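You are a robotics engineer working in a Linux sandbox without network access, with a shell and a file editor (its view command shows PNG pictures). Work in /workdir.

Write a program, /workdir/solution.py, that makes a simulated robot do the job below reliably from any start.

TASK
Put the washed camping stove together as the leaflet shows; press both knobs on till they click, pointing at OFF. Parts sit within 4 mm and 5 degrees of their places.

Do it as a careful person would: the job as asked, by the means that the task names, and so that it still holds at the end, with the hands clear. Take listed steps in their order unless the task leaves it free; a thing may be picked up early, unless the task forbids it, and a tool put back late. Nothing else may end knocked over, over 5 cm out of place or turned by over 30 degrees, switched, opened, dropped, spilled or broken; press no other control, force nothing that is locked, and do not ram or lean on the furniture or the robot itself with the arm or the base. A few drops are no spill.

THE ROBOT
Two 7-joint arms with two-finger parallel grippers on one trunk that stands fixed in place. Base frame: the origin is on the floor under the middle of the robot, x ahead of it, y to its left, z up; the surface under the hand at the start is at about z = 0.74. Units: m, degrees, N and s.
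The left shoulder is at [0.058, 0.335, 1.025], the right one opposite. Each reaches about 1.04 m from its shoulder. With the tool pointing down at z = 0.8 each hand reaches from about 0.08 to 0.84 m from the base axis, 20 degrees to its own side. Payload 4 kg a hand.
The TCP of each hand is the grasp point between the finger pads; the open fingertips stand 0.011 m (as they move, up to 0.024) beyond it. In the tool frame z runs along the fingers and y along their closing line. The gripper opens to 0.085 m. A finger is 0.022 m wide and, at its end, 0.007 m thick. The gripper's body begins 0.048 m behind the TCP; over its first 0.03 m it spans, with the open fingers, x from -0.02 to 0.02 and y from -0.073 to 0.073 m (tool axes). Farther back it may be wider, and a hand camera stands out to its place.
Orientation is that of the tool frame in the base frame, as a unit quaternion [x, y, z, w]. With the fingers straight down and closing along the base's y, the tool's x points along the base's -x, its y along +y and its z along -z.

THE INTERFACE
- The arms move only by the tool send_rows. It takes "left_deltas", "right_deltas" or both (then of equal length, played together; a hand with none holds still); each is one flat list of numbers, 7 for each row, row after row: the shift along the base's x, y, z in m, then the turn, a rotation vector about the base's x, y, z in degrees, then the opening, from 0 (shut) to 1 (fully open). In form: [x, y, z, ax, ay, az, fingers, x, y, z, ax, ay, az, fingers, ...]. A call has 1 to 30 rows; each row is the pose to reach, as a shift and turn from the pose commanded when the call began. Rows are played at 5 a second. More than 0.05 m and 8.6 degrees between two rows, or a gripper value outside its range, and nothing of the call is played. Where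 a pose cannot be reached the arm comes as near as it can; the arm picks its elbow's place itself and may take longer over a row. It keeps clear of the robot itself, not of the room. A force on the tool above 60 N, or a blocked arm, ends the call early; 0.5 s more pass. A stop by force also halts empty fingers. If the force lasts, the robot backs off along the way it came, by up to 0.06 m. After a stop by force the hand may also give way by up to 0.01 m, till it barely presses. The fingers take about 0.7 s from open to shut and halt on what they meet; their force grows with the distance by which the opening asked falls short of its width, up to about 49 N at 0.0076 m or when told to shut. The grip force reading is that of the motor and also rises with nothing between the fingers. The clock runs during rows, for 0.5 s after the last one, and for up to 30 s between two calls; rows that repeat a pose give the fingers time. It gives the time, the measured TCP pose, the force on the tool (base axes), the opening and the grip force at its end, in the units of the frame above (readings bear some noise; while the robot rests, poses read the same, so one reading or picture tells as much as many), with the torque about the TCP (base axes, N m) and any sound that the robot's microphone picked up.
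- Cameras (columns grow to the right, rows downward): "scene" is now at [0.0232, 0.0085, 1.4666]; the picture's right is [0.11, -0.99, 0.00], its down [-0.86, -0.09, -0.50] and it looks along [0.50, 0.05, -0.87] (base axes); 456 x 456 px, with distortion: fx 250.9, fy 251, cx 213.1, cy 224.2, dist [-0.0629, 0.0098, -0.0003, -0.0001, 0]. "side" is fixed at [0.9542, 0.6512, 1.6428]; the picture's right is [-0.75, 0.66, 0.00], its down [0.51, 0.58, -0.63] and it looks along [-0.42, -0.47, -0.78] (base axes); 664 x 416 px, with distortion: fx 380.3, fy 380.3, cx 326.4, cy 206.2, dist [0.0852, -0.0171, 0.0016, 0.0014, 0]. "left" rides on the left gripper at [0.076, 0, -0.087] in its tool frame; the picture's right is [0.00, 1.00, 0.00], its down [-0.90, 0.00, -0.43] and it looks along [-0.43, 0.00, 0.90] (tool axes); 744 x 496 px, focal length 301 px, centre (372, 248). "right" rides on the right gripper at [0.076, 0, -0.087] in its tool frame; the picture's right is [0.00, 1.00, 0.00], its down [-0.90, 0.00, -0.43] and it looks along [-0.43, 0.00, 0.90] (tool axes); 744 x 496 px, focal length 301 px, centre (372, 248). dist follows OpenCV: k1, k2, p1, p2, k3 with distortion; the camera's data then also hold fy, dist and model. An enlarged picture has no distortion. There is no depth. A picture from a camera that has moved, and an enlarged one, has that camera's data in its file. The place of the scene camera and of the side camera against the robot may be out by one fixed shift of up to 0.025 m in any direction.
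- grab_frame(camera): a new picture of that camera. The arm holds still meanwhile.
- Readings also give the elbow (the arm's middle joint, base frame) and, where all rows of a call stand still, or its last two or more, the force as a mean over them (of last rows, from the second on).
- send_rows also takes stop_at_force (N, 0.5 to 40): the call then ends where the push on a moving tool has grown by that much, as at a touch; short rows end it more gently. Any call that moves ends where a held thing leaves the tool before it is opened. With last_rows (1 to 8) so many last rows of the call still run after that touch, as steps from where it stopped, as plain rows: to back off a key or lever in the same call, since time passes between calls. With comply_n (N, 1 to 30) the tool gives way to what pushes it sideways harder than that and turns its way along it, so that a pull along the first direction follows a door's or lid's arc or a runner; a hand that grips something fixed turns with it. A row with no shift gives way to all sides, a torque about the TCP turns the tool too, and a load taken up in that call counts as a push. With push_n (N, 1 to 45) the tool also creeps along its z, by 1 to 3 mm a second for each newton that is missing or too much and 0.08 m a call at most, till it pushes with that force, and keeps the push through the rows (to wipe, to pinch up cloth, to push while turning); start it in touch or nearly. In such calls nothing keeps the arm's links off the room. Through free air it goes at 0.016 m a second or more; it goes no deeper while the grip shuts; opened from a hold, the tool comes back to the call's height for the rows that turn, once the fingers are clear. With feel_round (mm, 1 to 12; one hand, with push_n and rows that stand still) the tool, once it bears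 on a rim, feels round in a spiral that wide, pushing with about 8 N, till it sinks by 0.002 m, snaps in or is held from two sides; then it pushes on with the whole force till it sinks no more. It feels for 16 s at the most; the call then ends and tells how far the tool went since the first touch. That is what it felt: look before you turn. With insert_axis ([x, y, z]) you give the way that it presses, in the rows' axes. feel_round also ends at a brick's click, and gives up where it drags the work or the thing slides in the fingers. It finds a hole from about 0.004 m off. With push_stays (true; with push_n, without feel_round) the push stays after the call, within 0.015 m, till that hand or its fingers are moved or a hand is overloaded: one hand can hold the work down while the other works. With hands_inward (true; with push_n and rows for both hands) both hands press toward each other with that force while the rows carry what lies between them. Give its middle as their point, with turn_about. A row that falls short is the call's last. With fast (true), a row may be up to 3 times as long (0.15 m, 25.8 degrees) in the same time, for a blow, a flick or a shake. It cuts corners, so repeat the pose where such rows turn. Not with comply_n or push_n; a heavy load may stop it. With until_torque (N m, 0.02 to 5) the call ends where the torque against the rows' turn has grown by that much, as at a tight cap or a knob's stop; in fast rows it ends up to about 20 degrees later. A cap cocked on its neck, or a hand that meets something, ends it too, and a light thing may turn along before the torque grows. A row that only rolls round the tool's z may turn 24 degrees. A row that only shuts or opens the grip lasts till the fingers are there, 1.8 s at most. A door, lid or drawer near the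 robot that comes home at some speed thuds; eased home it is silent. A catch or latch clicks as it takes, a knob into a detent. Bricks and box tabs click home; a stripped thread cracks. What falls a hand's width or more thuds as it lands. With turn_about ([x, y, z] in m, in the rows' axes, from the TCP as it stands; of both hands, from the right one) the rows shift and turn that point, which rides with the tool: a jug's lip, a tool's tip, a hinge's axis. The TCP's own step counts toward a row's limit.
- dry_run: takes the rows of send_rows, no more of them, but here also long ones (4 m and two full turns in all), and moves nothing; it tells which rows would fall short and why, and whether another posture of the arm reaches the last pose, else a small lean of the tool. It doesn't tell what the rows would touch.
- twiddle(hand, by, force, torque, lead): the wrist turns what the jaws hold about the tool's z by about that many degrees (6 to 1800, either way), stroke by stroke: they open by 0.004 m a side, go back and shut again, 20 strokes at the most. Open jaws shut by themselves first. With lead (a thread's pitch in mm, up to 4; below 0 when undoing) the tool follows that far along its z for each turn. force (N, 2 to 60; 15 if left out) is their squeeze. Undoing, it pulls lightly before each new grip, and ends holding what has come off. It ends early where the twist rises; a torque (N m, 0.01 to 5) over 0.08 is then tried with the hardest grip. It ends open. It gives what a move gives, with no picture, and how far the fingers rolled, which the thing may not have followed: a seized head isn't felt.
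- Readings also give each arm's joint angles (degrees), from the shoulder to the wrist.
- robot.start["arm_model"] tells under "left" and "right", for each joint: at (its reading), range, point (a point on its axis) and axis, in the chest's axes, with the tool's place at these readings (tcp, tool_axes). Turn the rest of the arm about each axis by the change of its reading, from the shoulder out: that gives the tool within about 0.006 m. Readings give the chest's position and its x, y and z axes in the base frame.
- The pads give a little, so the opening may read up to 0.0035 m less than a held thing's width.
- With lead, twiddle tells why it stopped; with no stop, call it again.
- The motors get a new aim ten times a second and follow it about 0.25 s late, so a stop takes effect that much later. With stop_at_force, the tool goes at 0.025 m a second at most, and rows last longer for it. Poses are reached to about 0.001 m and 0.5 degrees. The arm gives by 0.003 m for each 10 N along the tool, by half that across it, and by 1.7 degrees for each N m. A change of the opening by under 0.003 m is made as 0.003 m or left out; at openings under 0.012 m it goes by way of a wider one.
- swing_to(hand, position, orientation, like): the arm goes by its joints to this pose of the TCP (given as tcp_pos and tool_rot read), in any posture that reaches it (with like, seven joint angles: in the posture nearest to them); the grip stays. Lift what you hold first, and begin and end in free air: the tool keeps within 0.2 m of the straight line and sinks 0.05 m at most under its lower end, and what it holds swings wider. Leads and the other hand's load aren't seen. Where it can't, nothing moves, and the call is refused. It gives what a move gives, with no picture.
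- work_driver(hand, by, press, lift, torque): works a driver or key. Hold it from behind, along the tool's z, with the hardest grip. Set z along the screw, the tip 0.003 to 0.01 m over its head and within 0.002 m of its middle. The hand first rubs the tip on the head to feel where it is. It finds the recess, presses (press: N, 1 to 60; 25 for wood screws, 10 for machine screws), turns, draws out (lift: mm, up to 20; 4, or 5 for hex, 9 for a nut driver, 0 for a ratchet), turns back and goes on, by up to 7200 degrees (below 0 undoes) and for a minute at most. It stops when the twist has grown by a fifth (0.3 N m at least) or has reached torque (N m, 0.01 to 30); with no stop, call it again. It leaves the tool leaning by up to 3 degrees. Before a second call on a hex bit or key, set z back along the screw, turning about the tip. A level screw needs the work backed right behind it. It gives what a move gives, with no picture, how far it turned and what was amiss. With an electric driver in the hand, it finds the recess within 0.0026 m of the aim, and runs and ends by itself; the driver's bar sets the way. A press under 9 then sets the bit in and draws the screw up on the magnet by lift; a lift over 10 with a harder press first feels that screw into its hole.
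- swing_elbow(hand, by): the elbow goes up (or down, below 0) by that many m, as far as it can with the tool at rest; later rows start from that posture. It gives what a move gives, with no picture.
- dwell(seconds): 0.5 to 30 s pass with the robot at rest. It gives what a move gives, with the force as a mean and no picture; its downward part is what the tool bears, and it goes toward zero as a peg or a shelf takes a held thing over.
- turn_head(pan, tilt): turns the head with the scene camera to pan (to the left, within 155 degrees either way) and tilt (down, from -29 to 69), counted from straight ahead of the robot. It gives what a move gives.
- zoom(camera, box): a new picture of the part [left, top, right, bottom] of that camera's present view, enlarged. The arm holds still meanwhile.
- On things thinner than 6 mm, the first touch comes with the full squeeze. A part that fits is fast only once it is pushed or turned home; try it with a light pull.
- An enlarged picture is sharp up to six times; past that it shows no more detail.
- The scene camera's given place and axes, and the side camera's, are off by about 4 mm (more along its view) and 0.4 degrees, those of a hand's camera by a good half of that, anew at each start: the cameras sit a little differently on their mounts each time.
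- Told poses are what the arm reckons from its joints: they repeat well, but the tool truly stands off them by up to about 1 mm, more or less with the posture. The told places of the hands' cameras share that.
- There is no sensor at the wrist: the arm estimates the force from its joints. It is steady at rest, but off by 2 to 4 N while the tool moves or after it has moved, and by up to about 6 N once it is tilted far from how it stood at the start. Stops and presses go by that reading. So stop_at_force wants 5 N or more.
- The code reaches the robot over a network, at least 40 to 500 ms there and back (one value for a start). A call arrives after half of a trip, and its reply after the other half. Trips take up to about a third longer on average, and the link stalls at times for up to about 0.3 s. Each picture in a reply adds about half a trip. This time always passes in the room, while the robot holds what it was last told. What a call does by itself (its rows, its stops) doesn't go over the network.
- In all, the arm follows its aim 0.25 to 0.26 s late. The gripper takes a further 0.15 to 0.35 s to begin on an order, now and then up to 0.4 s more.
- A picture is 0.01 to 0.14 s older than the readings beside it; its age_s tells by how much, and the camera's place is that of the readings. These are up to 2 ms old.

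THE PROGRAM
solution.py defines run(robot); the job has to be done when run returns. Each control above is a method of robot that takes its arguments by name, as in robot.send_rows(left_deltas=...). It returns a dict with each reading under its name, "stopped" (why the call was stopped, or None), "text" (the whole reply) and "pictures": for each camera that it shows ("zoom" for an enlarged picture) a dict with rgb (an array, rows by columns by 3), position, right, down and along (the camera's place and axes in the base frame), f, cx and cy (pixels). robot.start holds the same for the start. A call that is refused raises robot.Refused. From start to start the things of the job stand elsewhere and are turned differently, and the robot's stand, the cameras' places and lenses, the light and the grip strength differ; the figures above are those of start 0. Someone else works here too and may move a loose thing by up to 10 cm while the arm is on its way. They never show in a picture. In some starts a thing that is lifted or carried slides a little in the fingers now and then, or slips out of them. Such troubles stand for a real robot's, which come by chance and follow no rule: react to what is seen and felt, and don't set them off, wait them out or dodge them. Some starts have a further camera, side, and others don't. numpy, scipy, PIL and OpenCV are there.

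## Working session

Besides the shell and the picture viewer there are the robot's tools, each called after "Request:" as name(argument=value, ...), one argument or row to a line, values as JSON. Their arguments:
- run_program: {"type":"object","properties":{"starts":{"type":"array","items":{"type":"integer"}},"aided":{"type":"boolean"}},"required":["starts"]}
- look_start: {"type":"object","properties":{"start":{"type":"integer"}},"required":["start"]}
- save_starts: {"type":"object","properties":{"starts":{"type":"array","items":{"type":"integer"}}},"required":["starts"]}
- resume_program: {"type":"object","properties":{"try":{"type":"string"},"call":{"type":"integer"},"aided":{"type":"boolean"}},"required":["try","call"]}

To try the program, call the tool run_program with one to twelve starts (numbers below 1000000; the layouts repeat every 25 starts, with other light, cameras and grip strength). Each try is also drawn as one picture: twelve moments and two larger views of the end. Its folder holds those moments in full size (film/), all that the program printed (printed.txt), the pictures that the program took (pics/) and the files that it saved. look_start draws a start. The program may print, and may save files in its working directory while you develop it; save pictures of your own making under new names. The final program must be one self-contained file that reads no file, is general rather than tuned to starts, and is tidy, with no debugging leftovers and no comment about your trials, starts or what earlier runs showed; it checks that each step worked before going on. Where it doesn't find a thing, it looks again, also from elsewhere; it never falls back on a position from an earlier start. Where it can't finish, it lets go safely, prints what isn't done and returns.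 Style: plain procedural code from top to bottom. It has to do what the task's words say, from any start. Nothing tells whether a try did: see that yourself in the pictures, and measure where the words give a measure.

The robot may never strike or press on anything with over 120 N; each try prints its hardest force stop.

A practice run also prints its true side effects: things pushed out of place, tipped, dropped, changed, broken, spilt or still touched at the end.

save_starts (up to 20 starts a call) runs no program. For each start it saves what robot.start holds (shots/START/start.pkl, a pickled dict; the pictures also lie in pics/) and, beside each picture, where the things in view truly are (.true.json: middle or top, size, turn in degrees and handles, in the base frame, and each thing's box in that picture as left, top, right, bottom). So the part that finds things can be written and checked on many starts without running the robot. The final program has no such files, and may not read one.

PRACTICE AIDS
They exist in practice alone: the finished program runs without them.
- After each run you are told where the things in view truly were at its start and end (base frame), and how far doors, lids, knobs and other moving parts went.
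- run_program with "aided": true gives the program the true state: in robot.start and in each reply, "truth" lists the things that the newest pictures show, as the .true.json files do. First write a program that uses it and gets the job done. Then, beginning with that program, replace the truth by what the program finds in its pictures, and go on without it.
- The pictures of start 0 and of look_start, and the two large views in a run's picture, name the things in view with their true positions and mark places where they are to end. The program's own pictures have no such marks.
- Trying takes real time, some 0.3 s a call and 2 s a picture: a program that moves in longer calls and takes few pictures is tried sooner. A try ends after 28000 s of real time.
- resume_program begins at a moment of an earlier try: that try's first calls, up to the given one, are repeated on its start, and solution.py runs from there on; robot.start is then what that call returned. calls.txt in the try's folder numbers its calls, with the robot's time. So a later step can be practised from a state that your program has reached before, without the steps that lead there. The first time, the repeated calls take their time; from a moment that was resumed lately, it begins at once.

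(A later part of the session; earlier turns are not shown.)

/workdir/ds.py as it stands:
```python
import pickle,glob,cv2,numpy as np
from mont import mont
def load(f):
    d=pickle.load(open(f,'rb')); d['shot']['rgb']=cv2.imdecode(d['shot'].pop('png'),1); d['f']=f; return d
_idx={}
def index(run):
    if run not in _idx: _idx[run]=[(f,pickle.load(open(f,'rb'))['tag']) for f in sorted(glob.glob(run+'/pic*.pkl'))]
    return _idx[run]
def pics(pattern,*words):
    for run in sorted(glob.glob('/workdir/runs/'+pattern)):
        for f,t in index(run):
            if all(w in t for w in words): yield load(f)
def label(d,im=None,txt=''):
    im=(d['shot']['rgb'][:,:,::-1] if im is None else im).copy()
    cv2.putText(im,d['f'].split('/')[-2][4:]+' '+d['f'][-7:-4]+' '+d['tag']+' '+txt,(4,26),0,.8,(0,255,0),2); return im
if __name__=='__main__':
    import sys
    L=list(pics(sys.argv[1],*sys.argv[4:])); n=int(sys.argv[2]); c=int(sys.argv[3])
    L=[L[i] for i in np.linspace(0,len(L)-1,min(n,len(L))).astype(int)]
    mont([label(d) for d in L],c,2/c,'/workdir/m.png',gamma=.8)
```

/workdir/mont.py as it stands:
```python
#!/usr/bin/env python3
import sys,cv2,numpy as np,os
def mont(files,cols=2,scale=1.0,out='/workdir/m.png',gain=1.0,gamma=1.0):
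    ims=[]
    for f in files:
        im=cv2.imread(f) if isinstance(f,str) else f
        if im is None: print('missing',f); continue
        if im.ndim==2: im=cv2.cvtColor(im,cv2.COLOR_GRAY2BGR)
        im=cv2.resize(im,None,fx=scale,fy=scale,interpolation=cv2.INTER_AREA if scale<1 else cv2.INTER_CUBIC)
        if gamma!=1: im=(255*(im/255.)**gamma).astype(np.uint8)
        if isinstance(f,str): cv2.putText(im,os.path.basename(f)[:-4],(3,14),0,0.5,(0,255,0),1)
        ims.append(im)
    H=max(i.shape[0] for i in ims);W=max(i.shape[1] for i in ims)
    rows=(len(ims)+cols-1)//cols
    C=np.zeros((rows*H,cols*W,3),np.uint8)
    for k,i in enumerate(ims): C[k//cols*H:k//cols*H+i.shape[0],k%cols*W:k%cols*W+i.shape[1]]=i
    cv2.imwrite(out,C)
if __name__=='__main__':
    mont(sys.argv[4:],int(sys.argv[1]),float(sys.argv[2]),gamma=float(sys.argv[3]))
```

Request:
run_program(
  starts=[15,28,33,26,31,37,39,35],
  aided=true,
)

```text
start 15: the program ran to its end; ended at 602 s after 365 calls; force stops 0; side effects: none; picture: runs/032_start15/film.png
truly, at the start (base frame, m): drip ring middle [0.725, 0.412, 0.747], turned 180.0 degrees; large burner body middle [0.553, 0.345, 0.75], turned -105.0 degrees; large flame ring middle [0.521, 0.234, 0.748], turned -151.0 degrees; large burner cap middle [0.522, 0.585, 0.747], turned 64.0 degrees; pan support middle [0.963, 0.395, 0.768], turned -20.0 degrees; wind shield middle [0.666, 0.544, 0.786], turned -80.0 degrees; drip ring middle [0.546, -0.192, 0.747], turned -79.0 degrees; small burner body middle [0.529, -0.306, 0.75], turned -7.0 degrees; small flame ring middle [0.522, -0.047, 0.748], turned 108.0 degrees; small burner cap middle [0.673, -0.429, 0.747], turned 77.0 degrees; pan support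 middle [0.745, -0.2, 0.768], turned -70.0 degrees; wind shield middle [0.747, -0.356, 0.786], turned -93.0 degrees; stove knob middle [0.542, 0.133, 0.75], turned -39.0 degrees; stove knob middle [0.529, 0.057, 0.75], turned -56.0 degrees; camping stove middle [0.708, 0.1, 0.781], turned -90.0 degrees; shield stand middle [0.666, 0.544, 0.755], turned -80.0 degrees
truly, at the end (base frame, m): drip ring middle [0.724, 0.194, 0.805], turned -171.0 degrees; large burner body middle [0.725, 0.195, 0.813], turned -115.0 degrees; large flame ring middle [0.725, 0.194, 0.825], turned -151.0 degrees; large burner cap middle [0.725, 0.194, 0.835], turned 24.0 degrees; pan support middle [0.725, 0.193, 0.826], turned -90.0 degrees; wind shield middle [0.714, 0.286, 0.84], turned -90.0 degrees; drip ring middle [0.725, 0.005, 0.805], turned -109.0 degrees; small burner body middle [0.724, 0.005, 0.813], turned 22.0 degrees; small flame ring middle [0.724, 0.006, 0.825], turned 107.0 degrees; small burner cap middle [0.724, 0.006, 0.835], turned 87.0 degrees; pan support middle [0.724, 0.006, 0.826], turned 0.0 degrees; wind shield middle [0.714, -0.086, 0.84], turned -90.0 degrees; stove knob middle [0.62, 0.132, 0.811], turned -90.0 degrees; stove knob middle [0.62, 0.068, 0.811], turned -90.0 degrees; shield stand middle [0.666, 0.544, 0.755], turned -80.0 degrees
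The stove is put together.
JOINTS [-80.5 -20.  -60.9  40.1 -46.1   9.2 -88.8] [ 90.2  68.6 118.  119.2  58.5  87.2 142. ]
END t=602 cpu=24

start 28: the program ran to its end; ended at 721 s after 438 calls; force stops 0; side effects: stv knob1 on the floor; picture: runs/032_start28/film.png
truly, at the start (base frame, m): drip ring middle [0.556, 0.225, 0.747], turned -91.0 degrees; large burner body middle [0.515, 0.09, 0.75], turned -90.0 degrees; large flame ring middle [0.517, 0.011, 0.748], turned -106.0 degrees; large burner cap middle [0.488, 0.357, 0.747], turned -146.0 degrees; pan support middle [0.76, 0.197, 0.768], turned -167.0 degrees; wind shield middle [0.746, 0.358, 0.786], turned -66.0 degrees; drip ring middle [0.621, -0.437, 0.747], turned -28.0 degrees; small burner body middle [0.464, -0.356, 0.75], turned 111.0 degrees; small flame ring middle [0.536, -0.267, 0.748], turned -73.0 degrees; small burner cap middle [0.58, -0.577, 0.747], turned -149.0 degrees; pan support middle [0.837, -0.403, 0.768], turned 75.0 degrees; wind shield middle [0.776, -0.565, 0.786], turned -82.0 degrees; stove knob middle [0.493, -0.072, 0.75], turned 123.0 degrees; stove knob middle [0.554, -0.081, 0.75], turned -174.0 degrees; camping stove middle [0.707, -0.1, 0.781], turned -90.0 degrees
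truly, at the end (base frame, m): drip ring middle [0.725, -0.005, 0.805], turned -62.0 degrees; large burner body middle [0.724, -0.005, 0.813], turned -90.0 degrees; large flame ring middle [0.724, -0.005, 0.825], turned -126.0 degrees; large burner cap middle [0.724, -0.006, 0.835], turned -176.0 degrees; pan support middle [0.725, -0.005, 0.826], turned 180.0 degrees; wind shield middle [0.746, 0.358, 0.786], turned -66.0 degrees; drip ring middle [0.724, -0.194, 0.805], turned 0.0 degrees; small burner body middle [0.724, -0.195, 0.813], turned 121.0 degrees; small flame ring middle [0.724, -0.195, 0.825], turned -73.0 degrees; small burner cap middle [0.724, -0.194, 0.835], turned -109.0 degrees; pan support middle [0.725, -0.194, 0.826], turned 90.0 degrees; wind shield middle [0.776, -0.565, 0.786], turned -82.0 degrees; stove knob middle [0.972, 0.159, 0.01], turned -104.0 degrees; stove knob middle [0.62, -0.068, 0.811], turned -90.0 degrees
Not done: knob (right), wind shield (left), wind shield (right)
JOINTS [ -44.6  -37.2  -23.8   42.3  -53.9    2.8 -106.7] [173.5  61.5 144.  132.7  48.9  87.6 141.4]
END t=721 cpu=67

start 33: the program ran to its end; ended at 849 s after 497 calls; force stops 0; side effects: none; picture: runs/032_start33/film.png
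truly, at the start (base frame, m): drip ring middle [0.558, 0.352, 0.747], turned 77.0 degrees; large burner body middle [0.503, 0.237, 0.75], turned -97.0 degrees; large flame ring middle [0.494, 0.153, 0.748], turned -94.0 degrees; large burner cap middle [0.562, 0.6, 0.747], turned -86.0 degrees; pan support middle [0.798, 0.336, 0.768], turned -180.0 degrees; wind shield middle [0.63, 0.493, 0.786], turned -99.0 degrees; drip ring middle [0.517, -0.317, 0.747], turned 25.0 degrees; small burner body middle [0.585, -0.479, 0.75], turned 174.0 degrees; small flame ring middle [0.547, -0.141, 0.748], turned -128.0 degrees; small burner cap middle [0.464, -0.155, 0.747], turned -76.0 degrees; pan support middle [0.742, -0.253, 0.768], turned -69.0 degrees; wind shield middle [0.705, -0.375, 0.786], turned -90.0 degrees; stove knob middle [0.528, 0.065, 0.75], turned -105.0 degrees; stove knob middle [0.523, 0.0, 0.75], turned 91.0 degrees; shield stand middle [0.63, 0.493, 0.755], turned -99.0 degrees
truly, at the end (base frame, m): drip ring middle [0.724, 0.145, 0.805], turned 15.0 degrees; large burner body middle [0.725, 0.145, 0.813], turned 4.0 degrees; large flame ring middle [0.725, 0.144, 0.825], turned -97.0 degrees; large burner cap middle [0.725, 0.144, 0.835], turned -137.0 degrees; pan support middle [0.725, 0.144, 0.826], turned 180.0 degrees; wind shield middle [0.715, 0.235, 0.841], turned -90.0 degrees; drip ring middle [0.724, -0.045, 0.805], turned 75.0 degrees; small burner body middle [0.724, -0.045, 0.813], turned -146.0 degrees; small flame ring middle [0.725, -0.044, 0.825], turned -128.0 degrees; small burner cap middle [0.725, -0.044, 0.835], turned -76.0 degrees; pan support middle [0.725, -0.044, 0.826], turned 0.0 degrees; wind shield middle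 [0.714, -0.136, 0.84], turned -90.0 degrees; stove knob middle [0.62, 0.082, 0.811], turned -90.0 degrees; stove knob middle [0.62, 0.018, 0.811], turned -90.0 degrees; shield stand middle [0.63, 0.493, 0.755], turned -99.0 degrees
The stove is put together.
JOINTS [-76.5 -16.4 -49.6  36.6 -34.5 -54.  -76.7] [ 85.6  87.  119.6 140.4  72.8  88.1 143.9]
END t=849 cpu=59

start 26: the program ran to its end; ended at 661 s after 372 calls; force stops 0; side effects: none; picture: runs/032_start26/film.png
truly, at the start (base frame, m): drip ring middle [0.632, 0.402, 0.747], turned -89.0 degrees; large burner body middle [0.563, 0.283, 0.75], turned -87.0 degrees; large flame ring middle [0.577, 0.206, 0.748], turned -94.0 degrees; large burner cap middle [0.613, 0.625, 0.747], turned -128.0 degrees; pan support middle [0.891, 0.411, 0.768], turned -10.0 degrees; wind shield middle [0.648, 0.493, 0.786], turned -90.0 degrees; drip ring middle [0.602, -0.218, 0.747], turned -77.0 degrees; small burner body middle [0.571, -0.082, 0.75], turned -50.0 degrees; small flame ring middle [0.524, 0.038, 0.748], turned 106.0 degrees; small burner cap middle [0.574, -0.387, 0.747], turned -180.0 degrees; pan support middle [0.795, -0.2, 0.768], turned -70.0 degrees; wind shield middle [0.749, -0.334, 0.786], turned -83.0 degrees; stove knob middle [0.607, 0.129, 0.75], turned 173.0 degrees; stove knob middle [0.59, 0.069, 0.75], turned -8.0 degrees; shield stand middle [0.648, 0.493, 0.755], turned -90.0 degrees
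truly, at the end (base frame, m): drip ring middle [0.773, 0.194, 0.805], turned -139.0 degrees; large burner body middle [0.774, 0.195, 0.813], turned -67.0 degrees; large flame ring middle [0.774, 0.194, 0.825], turned -94.0 degrees; large burner cap middle [0.774, 0.194, 0.835], turned -172.0 degrees; pan support middle [0.775, 0.194, 0.826], turned -90.0 degrees; wind shield middle [0.648, 0.493, 0.786], turned -90.0 degrees; drip ring middle [0.774, 0.005, 0.805], turned -117.0 degrees; small burner body middle [0.774, 0.005, 0.813], turned -20.0 degrees; small flame ring middle [0.775, 0.005, 0.825], turned 126.0 degrees; small burner cap middle [0.775, 0.006, 0.835], turned -140.0 degrees; pan support middle [0.775, 0.006, 0.826], turned 0.0 degrees; wind shield middle [0.749, -0.334, 0.786], turned -83.0 degrees; stove knob middle [0.604, 0.4, 0.751], turned -41.0 degrees; stove knob middle [0.577, 0.061, 0.75], turned -5.0 degrees; shield stand middle [0.648, 0.493, 0.755], turned -90.0 degrees
Not done: knob (left), knob (right), wind shield (left), wind shield (right)
JOINTS [-87.5   0.6 -80.2  26.1 -60.2 -92.1 -95.5] [ 85.5 110.9  97.1 139.7  63.2 110.   92.8]
END t=661 cpu=77

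start 31: the program ran to its end; ended at 1039 s after 582 calls; force stops 0; side effects: none; picture: runs/032_start31/film.png
truly, at the start (base frame, m): drip ring middle [0.485, 0.294, 0.747], turned -91.0 degrees; large burner body middle [0.489, 0.189, 0.75], turned -96.0 degrees; large flame ring middle [0.443, 0.104, 0.748], turned -90.0 degrees; large burner cap middle [0.491, 0.428, 0.747], turned -67.0 degrees; pan support middle [0.695, 0.3, 0.768], turned -110.0 degrees; wind shield middle [0.684, 0.458, 0.786], turned -93.0 degrees; drip ring middle [0.475, -0.281, 0.747], turned 14.0 degrees; small burner body middle [0.595, -0.481, 0.75], turned 95.0 degrees; small flame ring middle [0.488, -0.142, 0.748], turned 120.0 degrees; small burner cap middle [0.44, -0.442, 0.747], turned 137.0 degrees; pan support middle [0.695, -0.3, 0.768], turned -70.0 degrees; wind shield middle [0.754, -0.451, 0.786], turned -77.0 degrees; stove knob middle [0.467, 0.038, 0.75], turned 154.0 degrees; stove knob middle [0.498, -0.075, 0.75], turned -76.0 degrees; camping stove middle [0.657, 0.0, 0.781], turned -90.0 degrees; shield stand middle [0.754, -0.451, 0.755], turned -77.0 degrees
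truly, at the end (base frame, m): drip ring middle [0.675, 0.094, 0.805], turned -90.0 degrees; large burner body middle [0.675, 0.095, 0.813], turned -96.0 degrees; large flame ring middle [0.675, 0.094, 0.825], turned 116.0 degrees; large burner cap middle [0.676, 0.094, 0.835], turned -103.0 degrees; pan support middle [0.674, 0.094, 0.826], turned 180.0 degrees; wind shield middle [0.665, 0.186, 0.84], turned -90.0 degrees; drip ring middle [0.674, -0.094, 0.805], turned 22.0 degrees; small burner body middle [0.674, -0.095, 0.813], turned 135.0 degrees; small flame ring middle [0.675, -0.095, 0.825], turned 120.0 degrees; small burner cap middle [0.676, -0.095, 0.835], turned 177.0 degrees; pan support middle [0.675, -0.094, 0.826], turned 0.0 degrees; wind shield middle [0.663, -0.186, 0.84], turned -90.0 degrees; stove knob middle [0.57, 0.032, 0.811], turned -90.0 degrees; stove knob middle [0.57, -0.032, 0.811], turned -90.0 degrees
The stove is put together.
JOINTS [ -92.4   -5.4 -109.3   41.  -133.9  -99.3 -142.2] [ 89.1  89.5  71.3 137.   85.5 108.7 175.1]
END t=1039 cpu=89

start 37: the program ran to its end; ended at 937 s after 519 calls; force stops 0; side effects: none; picture: runs/032_start37/film.png
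truly, at the start (base frame, m): drip ring middle [0.531, 0.355, 0.747], turned -95.0 degrees; large burner body middle [0.412, 0.317, 0.75], turned -47.0 degrees; large flame ring middle [0.495, -0.115, 0.748], turned 176.0 degrees; large burner cap middle [0.529, 0.562, 0.747], turned -180.0 degrees; pan support middle [0.695, 0.35, 0.768], turned -110.0 degrees; wind shield middle [0.701, 0.474, 0.786], turned -91.0 degrees; drip ring middle [0.494, -0.243, 0.747], turned -163.0 degrees; small burner body middle [0.448, 0.039, 0.75], turned -103.0 degrees; small flame ring middle [0.416, -0.104, 0.748], turned -86.0 degrees; small burner cap middle [0.58, -0.41, 0.747], turned -98.0 degrees; pan support middle [0.695, -0.25, 0.768], turned -70.0 degrees; wind shield middle [0.711, -0.401, 0.786], turned -89.0 degrees; stove knob middle [0.455, 0.19, 0.75], turned -147.0 degrees; stove knob middle [0.439, 0.119, 0.75], turned 162.0 degrees; camping stove middle [0.658, 0.05, 0.781], turned -90.0 degrees; shield stand middle [0.701, 0.474, 0.755], turned -91.0 degrees
truly, at the end (base frame, m): drip ring middle [0.674, 0.144, 0.805], turned -115.0 degrees; large burner body middle [0.674, 0.145, 0.813], turned -66.0 degrees; large flame ring middle [0.675, 0.144, 0.825], turned 165.0 degrees; large burner cap middle [0.675, 0.144, 0.835], turned 33.0 degrees; pan support middle [0.675, 0.144, 0.826], turned 180.0 degrees; wind shield middle [0.665, 0.236, 0.84], turned -90.0 degrees; drip ring middle [0.675, -0.045, 0.805], turned -142.0 degrees; small burner body middle [0.675, -0.045, 0.813], turned -134.0 degrees; small flame ring middle [0.675, -0.045, 0.825], turned -98.0 degrees; small burner cap middle [0.674, -0.045, 0.835], turned 74.0 degrees; pan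 support middle [0.675, -0.045, 0.826], turned 0.0 degrees; wind shield middle [0.685, -0.274, 0.741], turned -86.0 degrees; stove knob middle [0.57, 0.082, 0.811], turned -90.0 degrees; stove knob middle [0.57, 0.018, 0.811], turned -90.0 degrees
Not done: wind shield (right)
JOINTS [-88.1  -4.5 -68.9  42.3 -97.4 -20.  -43.2] [ 47.5  94.3  53.3 136.6  17.5 103.  126.8]
END t=937 cpu=179

start 39: the program ran to its end; ended at 914 s after 540 calls; force stops 0; side effects: none; picture: runs/032_start39/film.png
truly, at the start (base frame, m): drip ring middle [0.513, 0.2, 0.747], turned -91.0 degrees; large burner body middle [0.513, 0.075, 0.75], turned -80.0 degrees; large flame ring middle [0.518, -0.27, 0.748], turned 91.0 degrees; large burner cap middle [0.566, 0.332, 0.747], turned 11.0 degrees; pan support middle [0.745, 0.2, 0.768], turned -110.0 degrees; wind shield middle [0.822, 0.332, 0.786], turned -82.0 degrees; drip ring middle [0.58, -0.395, 0.747], turned -90.0 degrees; small burner body middle [0.464, -0.16, 0.75], turned -86.0 degrees; small flame ring middle [0.488, -0.397, 0.748], turned 91.0 degrees; small burner cap middle [0.536, -0.506, 0.747], turned 144.0 degrees; pan support middle [0.731, -0.414, 0.768], turned 101.0 degrees; wind shield middle [0.667, -0.534, 0.786], turned -92.0 degrees; stove knob middle [0.471, 0.001, 0.75], turned 171.0 degrees; stove knob middle [0.524, -0.143, 0.75], turned 146.0 degrees; camping stove middle [0.707, -0.1, 0.781], turned -90.0 degrees; shield stand middle [0.667, -0.534, 0.755], turned -92.0 degrees
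truly, at the end (base frame, m): drip ring middle [0.724, -0.006, 0.805], turned -151.0 degrees; large burner body middle [0.725, -0.005, 0.813], turned -80.0 degrees; large flame ring middle [0.725, -0.005, 0.825], turned 110.0 degrees; large burner cap middle [0.726, -0.006, 0.835], turned -19.0 degrees; pan support middle [0.726, -0.006, 0.826], turned -180.0 degrees; wind shield middle [0.714, 0.086, 0.84], turned -90.0 degrees; drip ring middle [0.725, -0.194, 0.805], turned -71.0 degrees; small burner body middle [0.725, -0.195, 0.813], turned -96.0 degrees; small flame ring middle [0.725, -0.195, 0.825], turned 112.0 degrees; small burner cap middle [0.726, -0.195, 0.835], turned 174.0 degrees; pan support middle [0.726, -0.196, 0.826], turned 180.0 degrees; wind shield middle [0.715, -0.286, 0.84], turned -90.0 degrees; stove knob middle [0.62, -0.068, 0.811], turned -90.0 degrees; stove knob middle [0.62, -0.132, 0.811], turned -90.0 degrees; shield stand middle [0.667, -0.533, 0.755], turned -91.0 degrees
The stove is put together.
JOINTS [ -42.9  -26.8  -32.8   40.2 -105.6    7.3  -61. ] [ 92.6  79.9  89.4 140.4 129.3 117.6 148.6]
END t=914 cpu=78

start 35: the program ran to its end; ended at 634 s after 342 calls; force stops 0; side effects: pressed on awning west with the arm or base; picture: runs/032_start35/film.png
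truly, at the start (base frame, m): drip ring middle [0.589, 0.245, 0.747], turned -97.0 degrees; large burner body middle [0.523, 0.367, 0.75], turned -73.0 degrees; large flame ring middle [0.505, 0.07, 0.748], turned -126.0 degrees; large burner cap middle [0.573, 0.488, 0.747], turned -59.0 degrees; pan support middle [0.795, 0.27, 0.768], turned 175.0 degrees; wind shield middle [0.705, 0.375, 0.786], turned -90.0 degrees; drip ring middle [0.504, -0.371, 0.747], turned -92.0 degrees; small burner body middle [0.625, -0.541, 0.75], turned 16.0 degrees; small flame ring middle [0.547, -0.18, 0.748], turned -29.0 degrees; small burner cap middle [0.549, -0.6, 0.747], turned -6.0 degrees; pan support middle [0.923, -0.357, 0.768], turned 167.0 degrees; wind shield middle [0.677, -0.429, 0.786], turned -111.0 degrees; stove knob middle [0.531, -0.034, 0.75], turned 106.0 degrees; stove knob middle [0.503, -0.104, 0.75], turned 43.0 degrees; camping stove middle [0.707, -0.05, 0.781], turned -90.0 degrees; shield stand middle [0.677, -0.429, 0.755], turned -111.0 degrees
truly, at the end (base frame, m): drip ring middle [0.723, 0.045, 0.805], turned -148.0 degrees; large burner body middle [0.723, 0.045, 0.813], turned -94.0 degrees; large flame ring middle [0.724, 0.045, 0.825], turned -139.0 degrees; large burner cap middle [0.459, 0.324, 0.747], turned 63.0 degrees; pan support middle [0.795, 0.27, 0.768], turned 175.0 degrees; wind shield middle [0.705, 0.375, 0.786], turned -90.0 degrees; drip ring middle [0.724, -0.144, 0.805], turned -62.0 degrees; small burner body middle [0.724, -0.145, 0.813], turned 7.0 degrees; small flame ring middle [0.724, -0.144, 0.825], turned -25.0 degrees; small burner cap middle [0.549, -0.6, 0.747], turned -6.0 degrees; pan support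 middle [0.923, -0.357, 0.768], turned 167.0 degrees; wind shield middle [0.678, -0.429, 0.786], turned -111.0 degrees; stove knob middle [0.531, -0.034, 0.75], turned 106.0 degrees; stove knob middle [0.503, -0.104, 0.75], turned 43.0 degrees; shield stand middle [0.705, 0.375, 0.755], turned -90.0 degrees; camping stove middle [0.707, -0.05, 0.781], turned -90.0 degrees
Not done: large burner cap (left), small burner cap (right), pan support (left), pan support (right), knob (left), knob (right), wind shield (left), wind shield (right)
JOINTS [-79.3  -3.1 -79.8  37.5 -10.6  -3.3 -45.4] [ 74.3  87.6  36.2 136.1 114.  105.8  99.7]
END t=634 cpu=66
```

```bash
cd /workdir; python3 rep2.py 26 '032_start28' '032_start26' '032_start35' '032_start37'
```

```text
##### 032_start28 ['Not done: knob (right), wind shield (lef', 'END t=721 cpu=67']
   DROP knob left [-187. 8. 80.] -> easy
   ! it is not where it was -> easy
##### 032_start26 ['Not done: knob (left), knob (right), win', 'END t=661 cpu=77']
   DROP knob left [-121. -19. 80.] 
        found #057 MISSING
        tumbled knob err [-3.7 -0.3 -1.7] tilt 0.4/0
        confirm #059 q0.76 stray [-199. -43. -37.] err [-2.5 -2.5 0.9] tilt 175.5/0
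        tumbled knob err [-3.8 -0.1 -2.2] tilt 1.4/0
        confirm #061 q0.97 stands [-198. -38. -58.] err [-0.7 1. 0.3] tilt 0.0/0
        stove True [774. , 100.3, 798. ], -0.04, -283.0 [np.float320.24, np.float320.22]
        found #073
        == 387 left, lean 0, cost 1.4
        ! it is not where it was
        found #080
        tumbled knob err [-0.9 0.9 0.1] tilt 91.3/90
        confirm #082 q0.84 stray [-146. 285. -40.] err [-0. 1.1 2. ] tilt 89.5/90
        == 406 left, lean 0, cost 12.2 TILT 90 goal 40
        low #082 q0.80 err [-0. 1.1 2. ] tilt 89.5/90
        down in put_on_table True [-0.6 0.1 0.1] F [-1.2, 0.0, 0.3]
        found #085
        tumbled knob err [-1.7 0.9 4.2] tilt 4.8/0
        confirm #087 q0.95 stands [-203. 269. -58.] err [-0.5 1.1 0.4] tilt 0.0/0
        == 446 left, lean 0, cost 1.1
        low #088 q0.96 err [-0.3 0.1 0.6] tilt 0.0/0
        found #091 MISSING
        tumbled knob err [0.4 1.1 -1. ] tilt 87.8/90
        confirm #093 q0.74 stray [-163. 248. -40.] err [-0.3 0.6 1.2] tilt 93.7/90
        == 477 left, lean 25, cost 5.2 TILT 94 goal 0
        low #093 q0.65 err [-0.3 0.6 1.2] tilt 93.7/90
##### 032_start35 ['Not done: large burner cap (left), small', 'END t=634 cpu=66']
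   DROP small burner body right [-75. -288. 56.] -> easy
   DROP large flame ring left [-124. 117. 56.] 
        found #039
        tumbled large flame ring
        confirm #041 q0.87 stray [-171. 175. -40.]
        == 231 right, lean 15, cost 28.6 TILT 177 goal 75
        low #041 q0.87
        ! the fingers missed it
        found #044
        tumbled large flame ring err [-0.1 -0.1 -3.4] tilt 0.7/180
        confirm #046 q0.89 stray [-163. 180. -38.] err [0.2 1.2 4. ] tilt 171.9/180
        == 277 right, lean 15, cost 29.0 TILT 172 goal 75
        low #046 q0.89 err [0.2 1.2 4. ] tilt 171.9/180
        ! the fingers missed it
        found #049
        tumbled large flame ring err [-0.6 -0. -3.7] tilt 1.2/180
        confirm #051 q0.88 stray [-162. 173. -39.] err [-0.2 0.8 3. ] tilt 174.0/180
        == 323 right, lean 15, cost 28.9 TILT 174 goal 75
        low #051 q0.88 err [-0.2 0.8 3. ] tilt 174.0/180
        ! the fingers missed it
        found #054
        tumbled large flame ring err [-0.7 1.2 -3.5] tilt 1.7/180
        confirm #056 q0.88 stray [-159. 166. -41.] err [0. 1.4 1.4] tilt 177.3/180
        == 368 right, lean 15, cost 28.8 TILT 177 goal 75
        low #056 q0.88 err [0. 1.4 1.4] tilt 177.3/180
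        down in put_on_table True [0.5 0.8 -1.2] F [-0.4, 1.6, -2.3]
        found #059
   DROP small flame ring right [-177. -131. 61.] -> easy
   DROP large burner cap left [-152. 537. 62.] 
        found #083
        tumbled large burner cap err [-0.4 0.7 -3.3] tilt 0.4/180
        confirm #085 q0.95 stray [-162. 429. -43.] err [-0.1 1.4 0.7] tilt 173.9/180
        == 578 left, lean 35, cost 28.4 TILT 174 goal 75
        low #085 q0.95 err [-0.1 1.4 0.7] tilt 173.9/180
        STOPPED stopped in row 3 left hand: the arm was blocked; the commanded pose is now the measured one 605.5 [lef
        ! the arm was blocked; the commanded pose is now the measured one
        STOPPED stopped in row 1 left hand: the arm was blocked upper arm on something outside; the commanded pose is 
        ! the arm was blocked upper arm on something outside; the commanded pose is now the measured one
        STOPPED stopped in row 2 left hand: the arm was blocked upper arm on something outside; the commanded pose is 
        ! the arm was blocked upper arm on something outside; the commanded pose is now the measured one
        STOPPED stopped in row 1 left hand: the arm was blocked upper arm on something outside; the commanded pose is 
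        ! the arm was blocked upper arm on something outside; the commanded pose is now the measured one
        STOPPED stopped in row 1 left hand: the arm was blocked upper arm on something outside; the commanded pose is 
        ! the arm was blocked upper arm on something outside; the commanded pose is now the measured one
        STOPPED stopped in row 1 left hand: the arm was blocked upper arm on something outside; the commanded pose is 
        ! the arm was blocked upper arm on something outside; the commanded pose is now the measured one
        STOPPED stopped in row 1 left hand: the arm was blocked upper arm on something outside; the commanded pose is 
        ! the arm was blocked upper arm on something outside; the commanded pose is now the measured one
        STOPPED stopped in row 1 left hand: the arm was blocked upper arm on something outside; the commanded pose is 
        ! the arm was blocked upper arm on something outside; the commanded pose is now the measured one
        STOPPED stopped in row 2 left hand: the arm was blocked upper arm on something outside; the commanded pose is 
        ! the arm was blocked upper arm on something outside; the commanded pose is now the measured one
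        STOPPED stopped in row 1 left hand: the arm was blocked upper arm on something outside; the commanded pose is 
        ! the arm was blocked upper arm on something outside; the commanded pose is now the measured one
##### 032_start37 ['Not done: wind shield (right)', 'END t=937 cpu=179']
   DROP large burner cap left [-130. 432. 59.] 
        found #041
        tumbled large burner cap err [0.3 0.6 -2.8] tilt 1.9/180
        confirm #043 q0.94 stray [-176. 570. -44.] err [-1.1 1.9 -0. ] tilt 175.4/180
        == 253 left, lean 35, cost 28.6 TILT 175 goal 75
        low #043 q0.94 err [-1.1 1.9 -0. ] tilt 175.4/180
        down in put_on_table True [1. -0.4 -0.1] F [-1.6, 0.7, 1.0]
        found #046
        tumbled large burner cap err [0.3 1.4 -1.1] tilt 2.3/0
        confirm #048 q0.96 stands [-230. 337. -58.] err [-0.3 0.4 0.2] tilt 0.0/0
        == 305 left, lean 0, cost 0.0
        low #049 q0.96 err [-0.8 1. 0.3] tilt 0.0/0
        hand #050 q0.87 err [-0.2 0.8 -0. ] tilt 0.7/1
        down in put_on_seat True [-0. 0.2 0.1] F [0.2, 0.3, 1.7]
   DROP small burner cap right [-96. -460. 49.] 
        found #056
        tumbled small burner cap err [0.9 -0.1 -2.9] tilt 1.2/180
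        confirm #058 q0.95 stray [-93. -534. -43.] err [0.5 -1.6 0.5] tilt 172.3/180
        == 364 right, lean 35, cost 28.7 TILT 172 goal 75
        low #058 q0.95 err [0.5 -1.6 0.5] tilt 172.3/180
        down in put_on_table True [-0.4 -0.8 -0.5] F [-2.3, 1.1, 0.3]
        found #061
        tumbled small burner cap err [0.8 0.3 -1.5] tilt 1.1/0
        confirm #063 q0.97 stands [-199. -393. -58.] err [0.5 0.2 0.4] tilt 0.0/0
        == 418 right, lean 5, cost 0.6
        low #064 q0.95 err [-0.6 -0.3 0.3] tilt 0.0/0
        hand #065 q0.93 err [-0.1 -0.8 -0.7] tilt 0.2/0
        down in put_on_seat True [-0.7 0.1 2.1] F [-2.2, -1.0, -0.6]
   DROP wind shield right [-6. -344. 110.] 
        found #094
        tumbled wind shield err [3.2 0.1 -1.1] tilt 90.3/90
        confirm #096 q0.93 stray [16. -368. -56.] err [1.7 -1.3 0.5] tilt 90.0/90
        == == slide None
        ! no hand can take it where it lies
        found #099
        tumbled wind shield err [2.5 0.2 -0.5] tilt 90.2/90
        confirm #101 q0.87 stray [16. -368. -56.] err [1.4 -1.6 0.5] tilt 90.0/90
        == == slide None
        ! no hand can take it where it lies
        found #104
        tumbled wind shield err [1.4 -0.3 0.1] tilt 89.7/90
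        confirm #106 q0.93 stray [16. -367. -56.] err [1.5 -0.8 0.5] tilt 90.0/90
        == == slide None
        ! no hand can take it where it lies
        found #109
        tumbled wind shield err [2.1 -0.9 -0.3] tilt 88.4/90
        confirm #111 q0.93 stray [17. -367. -56.] err [2. -1. 0.5] tilt 90.0/90
        == == slide None
        ! no hand can take it where it lies
        found #114
        tumbled wind shield err [1.8 0.5 -1.7] tilt 90.9/90
        confirm #116 q0.93 stray [17. -367. -56.] err [2. -0.9 0.5] tilt 90.0/90
        == == slide None
        ! no hand can take it where it lies
```

```bash
cd /workdir; grep -n -B3 -A60 "knob (right)" runs/032_start28/log.txt | cut -c1-200 | grep -v "^--$" | head -70; echo ......; grep -n -A200 "DROP" runs/032_start26/log.txt | cut -c1-170 | tail -50; grep -m3 STOPPED runs/032_start35/log.txt; grep -n "SHORT\|JOINTS" runs/032_start35/log.txt | head -5 | cut -c1-400
```

```text
97-   [heard: snap ('snap') at 470.0 in play]
98-  pressed [-13.9, -7.8, 42.4] [ 0.1 -0.4 -1.4]
99-  check knob #067 q0.97 ok [ 0.2 -0.   0.5  0.1 -0.4 -0. ] err [ 0.4  0.1 -0. ] yaw 0.0 tilt 0.4/0
100:-- call 273 knob (right)
101:== knob (right) t=473 ('right', 'lean 25', 'cost 8.4') 
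102:The knob (right): it is not where it was
103:-- call 277 knob (right)
104-found #071 k MISSING; ws [746. 358.]; ws [ 777. -565.]
105-  tumbled knob None
106-  tumbled knob None
107-stove True (array([ 724.4, -100.7,  798. ]), np.float64(0.03), np.float64(-284.0)) [np.float32(0.19), np.float32(0.14)]
108-found #083 k MISSING; ws [746. 358.]; ws [ 777. -565.]
109-stove True (array([ 724.4, -100.7,  798. ]), np.float64(0.03), np.float64(-284.0)) [np.float32(0.19), np.float32(0.14)]
110-found #095 k MISSING; ws [746. 358.]; ws [ 777. -565.]
111-stove True (array([ 724.4, -100.7,  798. ]), np.float64(0.03), np.float64(-284.0)) [np.float32(0.19), np.float32(0.14)]
112-found #107 k [ 985. -219.]; ws [746. 358.]; ws [ 777. -565.]
113-  check pan_support #109 q0.86 ok [ 0.1 -0.4 -0.4 -0.   0.1  0. ] err [ 0.1 -0.2 -0.2] yaw 0.2 tilt 0.2/0
114-  check small_burner_cap #110 q0.98 ok [ 0.9  0.1 -0.1 -0.1 -0.3  0. ] err [ 0.1 -0.3 -0.5] tilt 0.2/0
115:-- call 344 knob (right)
116:== knob (right) t=571 None 
117:The knob (right): no hand can take it where it lies
118:-- call 344 knob (right)
119-found #113 k MISSING; ws [746. 358.]; ws [ 777. -565.]
120-  tumbled knob None
121-  tumbled knob None
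122-   SWING left [75.6, -18.4, 100.1, 99.9, 18.6, 77.4, -14.7] -> [-44.6, 7.1, -4.8, 98.2, 0.9, 74.7, 4.5]
123-stove True (array([ 724.4, -100.7,  798. ]), np.float64(0.03), np.float64(-284.0)) [np.float32(0.19), np.float32(0.14)]
124-found #125 k MISSING; ws [746. 358.]; ws [ 777. -565.]
125-stove True (array([ 724.4, -100.7,  798. ]), np.float64(0.03), np.float64(-284.0)) [np.float32(0.19), np.float32(0.14)]
126-found #137 k MISSING; ws [746. 358.]; ws [ 777. -565.]
127-stove True (array([ 724.4, -100.7,  798. ]), np.float64(0.03), np.float64(-284.0)) [np.float32(0.19), np.float32(0.14)]
128-found #149 k MISSING; ws [746. 358.]; ws [ 777. -565.]
129:-- call 405 knob (right)
130-   SWING right [103.9, -7.5, 144.0, 99.3, 4.4, 74.5, 4.2] -> [-43.4, 7.2, -3.2, 98.0, 0.4, 74.8, 5.3]
131-found #152 k MISSING; ws [746. 358.]; ws [ 777. -565.]
132-  tumbled knob None
133-  tumbled knob None
134-stove True (array([ 724.4, -100.7,  798. ]), np.float64(0.03), np.float64(-284.0)) [np.float32(0.19), np.float32(0.14)]
135-found #164 k [674. 124.]; ws [746. 358.]; ws [ 777. -565.]
136-  check pan_support #166 q0.87 ok [-0.3  0.6  0.1  0.  -0.   0. ] err [-0.5  0.  -0. ] yaw 0.2 tilt 0.2/0
137-  check small_burner_cap #167 q0.97 ok [-0.6  0.2  0.2 -0.1 -0.2 -0. ] err [-0.4 -0.2 -0.3] tilt 0.4/0
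138:Giving up on the knob (right).
139:Not done: knob (right), wind shield (left), wind shield (right)
140-JOINTS [ -44.6  -37.2  -23.8   42.3  -53.9    2.8 -106.7] [173.5  61.5 144.  132.7  48.9  87.6 141.4]
141-END t=721 cpu=67
......
102-found #085 k [571. 368.]; k [592.  70.]; ws [647. 494.]; ws [ 750. -333.]
103-  tumbled knob err [-1.7  0.9  4.2] yaw -121.9 tilt 4.8/0
104-  confirm #087 q0.95 stands [-203.  269.  -58.] err [-0.5  1.1  0.4] yaw -0.3 tilt 0.0/0
105--- call 277 knob (left)
106-== knob (left) t=446 ('left', 'lean 0', 'cost 1.1') 
107-  low #088 q0.96 err [-0.3  0.1  0.6] yaw -0.3 tilt 0.0/0
108-   STOPPED stopped in row 7 (left hand): the held thing left the tool; the commanded pose is now the measured one 459.9 [('left', array([571., 368., 901.]))]
109-The knob (left): stopped in row 7 (left hand): the held thing left the tool; the commanded pose is now the measured one
110--- call 285 knob (left)
111-found #091 k MISSING; k [592.  70.]; ws [647. 494.]; ws [ 750. -333.]
112-  tumbled knob err [ 0.4  1.1 -1. ] yaw 89.3 tilt 87.8/90
113-  confirm #093 q0.74 stray [-163.  248.  -40.] err [-0.3  0.6  1.2] yaw 92.4 tilt 93.7/90
114--- call 295 knob (left)
115-== knob (left) t=477 ('left', 'lean 25', 'cost 5.2') TILT 94 goal 0
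116-  low #093 q0.65 err [-0.3  0.6  1.2] yaw 92.4 tilt 93.7/90
117-   [heard: thud ('thud') at 504.1 in play]
118-   STOPPED stopped in row 17 (left hand): the held thing left the tool; the commanded pose is now the measured one 504.1 [('left', array([567., 344., 991.]))]
119-The knob (left): stopped in row 17 (left hand): the held thing left the tool; the commanded pose is now the measured one
120--- call 303 knob (left)
121-found #096 k MISSING; k [592.  70.]; ws [647. 494.]; ws [ 750. -333.]
122-  tumbled knob err [ 0.4  0.8 -0.5] yaw -145.7 tilt 176.8/180
123-  confirm #098 q0.79 stray [-244.   54.  -37.] err [ 0.3  0.9 -0.1] yaw -145.9 tilt 175.8/180
124--- call 312 knob (left)
125-== knob (left) t=521 ('left', 'lean 25', 'cost 24.9') TILT 176 goal 75
126-  low #098 q0.53 err [ 0.3  0.9 -0.1] yaw -145.9 tilt 175.8/180
127-  down in put_on_table True [ 0.3 -0.6 15.2] F [-3.6, 0.3, 0.1]
128--- call 324 knob (left)
129-found #101 k MISSING; k [592.  70.]; ws [647. 494.]; ws [ 750. -333.]
130-  tumbled knob err [-0.6  1.  -1.4] yaw -131.2 tilt 173.8/180
131-  confirm #103 q0.78 stray [-157.  234.  -37.] err [-1.3  0.7 -0.7] yaw -131.1 tilt 178.0/180
132--- call 334 knob (left)
133-== knob (left) t=579 ('left', 'lean 20', 'cost 28.7') TILT 178 goal 75
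134-  low #103 q0.66 err [-1.3  0.7 -0.7] yaw -131.1 tilt 178.0/180
135-The knob (left): the fingers missed it
136--- call 338 knob (left)
137-found #106 k MISSING; k [592.  70.]; ws [647. 494.]; ws [ 750. -333.]
138-  tumbled knob err [-0.3  0.9 -0.7] yaw -113.8 tilt 174.1/180
139-  confirm #108 q0.78 stray [-157.  234.  -37.] err [-0.2  1.3  0. ] yaw -113.6 tilt 175.3/180
140--- call 348 knob (left)
141-== knob (left) t=604 ('left', 'lean 20', 'cost 26.3') TILT 175 goal 75
142-  low #108 q0.62 err [-0.2  1.3  0. ] yaw -113.6 tilt 175.3/180
143-  down in put_on_table True [ 0.3  1.6 24.4] F [-2.8, 3.2, 1.1]
144--- call 360 knob (left)
145-found #111 k MISSING; k [592.  70.]; ws [647. 494.]; ws [ 750. -333.]
146-  tumbled knob err [-0.6  1.1  1. ] yaw -158.7 tilt 177.7/180
147-  confirm #113 q0.78 stray [-170.  300.  -37.] err [ 0.1  1.5 -0.2] yaw -158.6 tilt 176.2/180
148-Giving up on the knob (left).
149-Not done: knob (left), knob (right), wind shield (left), wind shield (right)
150-JOINTS [-87.5   0.6 -80.2  26.1 -60.2 -92.1 -95.5] [ 85.5 110.9  97.1 139.7  63.2 110.   92.8]
151-END t=661 cpu=77
   STOPPED stopped in row 3 (right hand): the held thing left the tool; the commanded pose is now the measured one 250.3 [('right', array([552., 130., 782.]))]
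   STOPPED stopped in row 3 (left hand): the arm was blocked; the commanded pose is now the measured one 605.5 [('left', array([513., 279., 870.]))]
   STOPPED stopped in row 1 (left hand): the arm was blocked (upper arm on something outside); the commanded pose is now the measured one 608.3 [('left', array([513., 280., 867.]))]
195:JOINTS [-79.3  -3.1 -79.8  37.5 -10.6  -3.3 -45.4] [ 74.3  87.6  36.2 136.1 114.  105.8  99.7]
```

View /workdir/runs/032_start35/film.png

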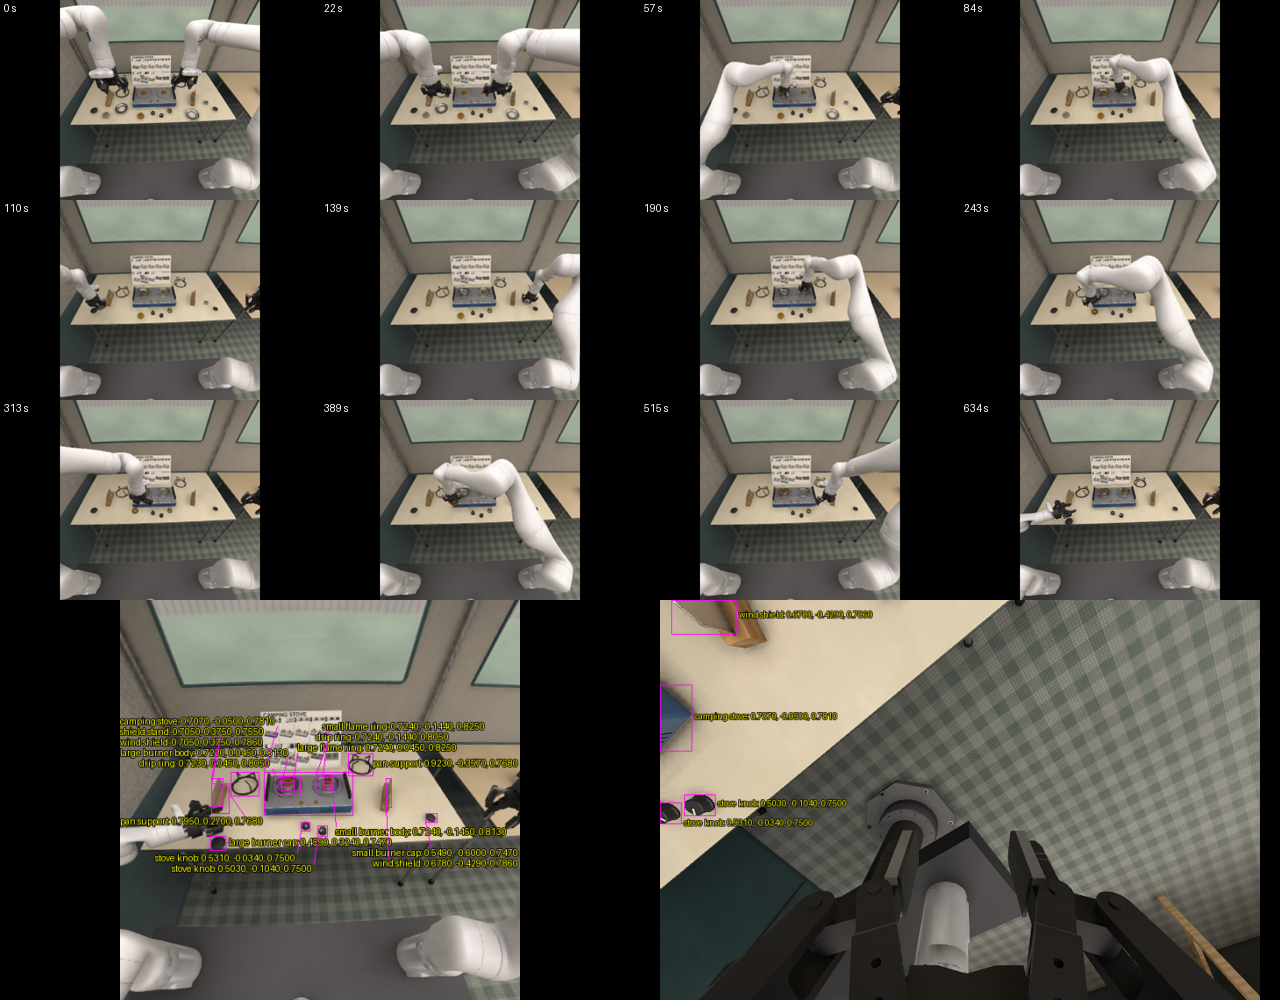

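```bash
cd /workdir; ls runs/032_start35 | grep -v "^pic[0-9]" | tr '\n' ' '; tail -n +300 runs/032_start35/calls.txt | head -22 | cut -c1-250; grep -n "call" runs/032_start35/log.txt | tail -22 | head -6; grep "call.*shield (right)" runs/032_start37/log.txt | head -4; cat dev/snap.py; cat vt.py; cat plantest.py | head -30
```

```text
calls.txt film film.png log.txt pics printed.txt snap0021.pkl snap0041.pkl snap0060.pkl snap0080.pkl snap0091.pkl snap0101.pkl snap0118.pkl snap0130.pkl snap0140.pkl snap0148.pkl snap0159.pkl snap0167.pkl snap0179.pkl snap0187.pkl snap0198.pkl snap0212.pkl snap0228.pkl snap0244.pkl snap0256.pkl snap0269.pkl snap0286.pkl snap0297.pkl snap0307.pkl snap0320.pkl snap0321.pkl snap0322.pkl snap0323.pkl snap0324.pkl snap0325.pkl snap0326.pkl snap0327.pkl snap0328.pkl snap0329.pkl snap0330.pkl snap0331.pkl snap0332.pkl snap0333.pkl snap0334.pkl snap0335.pkl snap0336.pkl snap0337.pkl snap0338.pkl snap0339.pkl snap0340.pkl solution.py 300 566.8 s grab_frame
301 568.8 s send_rows
302 569.0 s grab_frame
303 571.0 s send_rows
304 571.1 s grab_frame
305 577.7 s send_rows
306 577.9 s grab_frame
307 578.1 s zoom
308 583.5 s send_rows
309 585.1 s send_rows
310 587.8 s send_rows
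311 589.7 s send_rows
312 591.8 s send_rows
313 597.4 s send_rows
314 602.8 s send_rows
315 604.3 s send_rows
316 605.5 s send_rows
317 608.3 s send_rows
318 610.7 s send_rows
319 612.4 s send_rows
320 614.1 s dwell
321 615.1 s send_rows
120:-- call 307 large burner cap (left)
128:-- call 320 large burner cap (left)
131:-- call 321 large burner cap (left)
134:-- call 322 large burner cap (left)
137:-- call 323 large burner cap (left)
140:-- call 324 large burner cap (left)
-- call 386 wind shield (right)
-- call 398 wind shield (right)
-- call 407 wind shield (right)
-- call 407 wind shield (right)


_set_up=set_up
def set_up(robot):
    robot.start=dict(robot.start); robot.start['pictures']=_pk.load(open('/workdir/shots/0/start.pkl','rb'))['pictures']
    if 'arm_model' not in robot.start: robot.start['arm_model']=_pk.load(open('/workdir/shots/0/start.pkl','rb'))['arm_model']
    _set_up(robot)
    s=_pk.load(open('/workdir/runs/%s/snap%04d.pkl'%_SNAP,'rb')); _calls[0]=_SNAP[1]
    for p,v in zip(world.parts,s.pop('parts')): vars(p).update(v)
    vars(world).update(s); _sv[0]=True
_sv=[False]; _survey=survey
def survey():
    if _sv[0]: _sv[0]=False; return
    _survey()
"""dev harness"""
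import sys,os,time,pickle,glob
src=''.join(open('/workdir/src/'+f).read() for f in sorted(os.listdir('/workdir/src')) if f[0] in 'abcdefg' and f.endswith('.py'))
open('/tmp/all.py','w').write(src)
exec(compile(src,'/tmp/all.py','exec'))
import ds
from mont import mont
np.set_printoptions(suppress=True,precision=1,linewidth=200)
TN={'knob':'stove knob'}
def runs(*pats): return [r.split('/')[-1] for p in pats for r in sorted(glob.glob('/workdir/runs/'+p))]
def fresh():
    pairs = ([DRIP] * 2, BODIES, FLAMES, CAPS, [PAN] * 2, [KNOB] * 2, [SHIELD] * 2)
    world.parts = [Record(kind=kind, side=side, pose=None, home=None, last_seen=None, tries=0, done=False) for pair in pairs for kind, side in zip(pair, (1, -1))]
    world.stove=None; world.leaflet_edges={1:320.,-1:320.}; world.awkward={h:[] for h in HANDS}
def restore(d):
    s=d['state']; fresh(); world.camera={h:Record(**c) for h,c in s['camera'].items()}; world.stove=s['stove']; world.carried=None; world.table_edge=s.get('edge') or (world.stove is not None and world.stove[0,3]-283)
    for p,v in zip(world.parts,s['parts']): p.pose,p.home,p.done=v
    return None if s['part'] is None else world.parts[s['part']]
def P(d,rest=True):
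    part=restore(d) if rest else None
    p=prepare(d['shot'],d['hand'],d['tool'],d['opening']); p.d=d; p.part=part; return p
def survey_pics(run):
    D=list(ds.pics(run,'overview'))[:12]; restore(D[-1]); fresh(); ps=[P(d,False) for d in D]
    for h in HANDS: world.camera[h].tint=np.percentile(np.concatenate([warmth_of(p.colour)[p.free>0] for p in ps if p.hand==h]),75)
    return ps
def tpose(kind,t): return frame(np.array(t['centre'])*1e3-[0,0,kind.height/2],t['yaw']+(45 if kind is PAN else 90))
def trues(kind,d): return [tpose(kind,t) for t in d['truth'] if t['name']==TN.get(kind.name,kind.name)]
def near(kind,d,pose):
    c=trues(kind,d); return min(c,key=lambda t:gap_between(t,pose)) if c else None
def true_stove(run):
    for d in ds.pics(run,'overview'):
        for t in d['truth']:
            if t['name']=='camping stove': return frame((t['centre'][0]*1e3+16,t['centre'][1]*1e3,798))
def overlay(p,items,txt='',mask=True,r=1.2):
    im=p.d['shot']['rgb'][:,:,::-1].copy(); im=(255*(im/255.)**.7).astype(np.uint8)
    if mask:
        cs,_=cv2.findContours((p.free<.5).astype(np.uint8),cv2.RETR_LIST,cv2.CHAIN_APPROX_SIMPLE); cv2.drawContours(im,cs,-1,(255,255,0),1)
    for k,(shape,pose) in enumerate(items):
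        e=moved(pose,shape.edges); e=e[facing(e,place_of(p.pose))]
        for u in project(p,e[:,0]):
            if np.all(np.abs(u)<5000): cv2.circle(im,(int(u[0]*16),int(u[1]*16)),int(r*16),[(255,0,255),(0,255,0),(0,255,255)][k%3],-1,cv2.LINE_AA,4)
    return ds.label(p.d,im,txt)
def curve_offsets(p,curves,pose,reach=1.0):
    out=[]
    for c in curves:
        e=moved(pose,c)
        if not (((place_of(p.pose)-e[:,0])*e[:,2]).sum(1)>0).any(): out.append(np.nan); continue
        _,_,o,t,_=edge_offsets(p,e,reach); out.append(np.median(o[t>.3]) if (t>.3).sum()>1 else np.nan)
    return out
def snap(f):
    fresh(); s=pickle.load(open(f,'rb'))
    for p,v in zip(world.parts,s.pop('parts')): vars(p).update(v)
    vars(world).update(s)
import time,sys
exec(''.join(open('/workdir/src/'+f).read() for f in ('a_head.py','b_kinds.py','c_motion.py','e_plan.py')))
from lay import LAY
NAME={'stove knob':'knob'}
KINDS=[DRIP,*BODIES,*FLAMES,*CAPS,PAN,KNOB,SHIELD]
def setup(L):
    world.table=740.; s=np.array(L['stove'])*1000; world.stove=frame((s[0]+16,s[1],798)); world.parts=[]; world.stands=[]
    for n,c,y in L['things']:
        k=[k for k in KINDS if k.name==NAME.get(n,n)][0]
        y=y+(45 if k is PAN else 90)
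        world.parts.append(Record(kind=k,pose=frame((c[0]*1000,c[1]*1000,744 if k is SHIELD else 740),y),done=False))
        if k is SHIELD: world.stands.append(world.parts[-1].pose)
def seat(k,side):
    x,y={id(KNOB):(SPINDLE_X,SPINDLE_Y),id(SHIELD):(CHANNEL_X,CHANNEL_Y)}.get(id(k),(0,JET_Y))
    return world.stove@frame((x,y*side,k.seat),45 if k is PAN else 0)
STEPS=[(k,s) for pair in ([DRIP]*2,BODIES,FLAMES,CAPS,[PAN]*2,[KNOB]*2,[SHIELD]*2) for k,s in zip(pair,(1,-1))]
if __name__=='__main__':
  t=time.time()
  for i,L in LAY.items():
    setup(L); out=[]
    for k,s in STEPS:
        p=max((p for p in world.parts if p.kind is k and not p.done),key=lambda p:p.pose[1,3]*s)
        b=plan(p,seat(k,s))
        out.append('%s%d:%d/%d:%.0f'%(b.hand[0],b.lean,wrap(b.take),wrap(b.put),b.cost) if b else 'NONE')
        p.pose=seat(k,s); p.done=True
    print(i,' '.join(out))
  print(time.time()-t)
```

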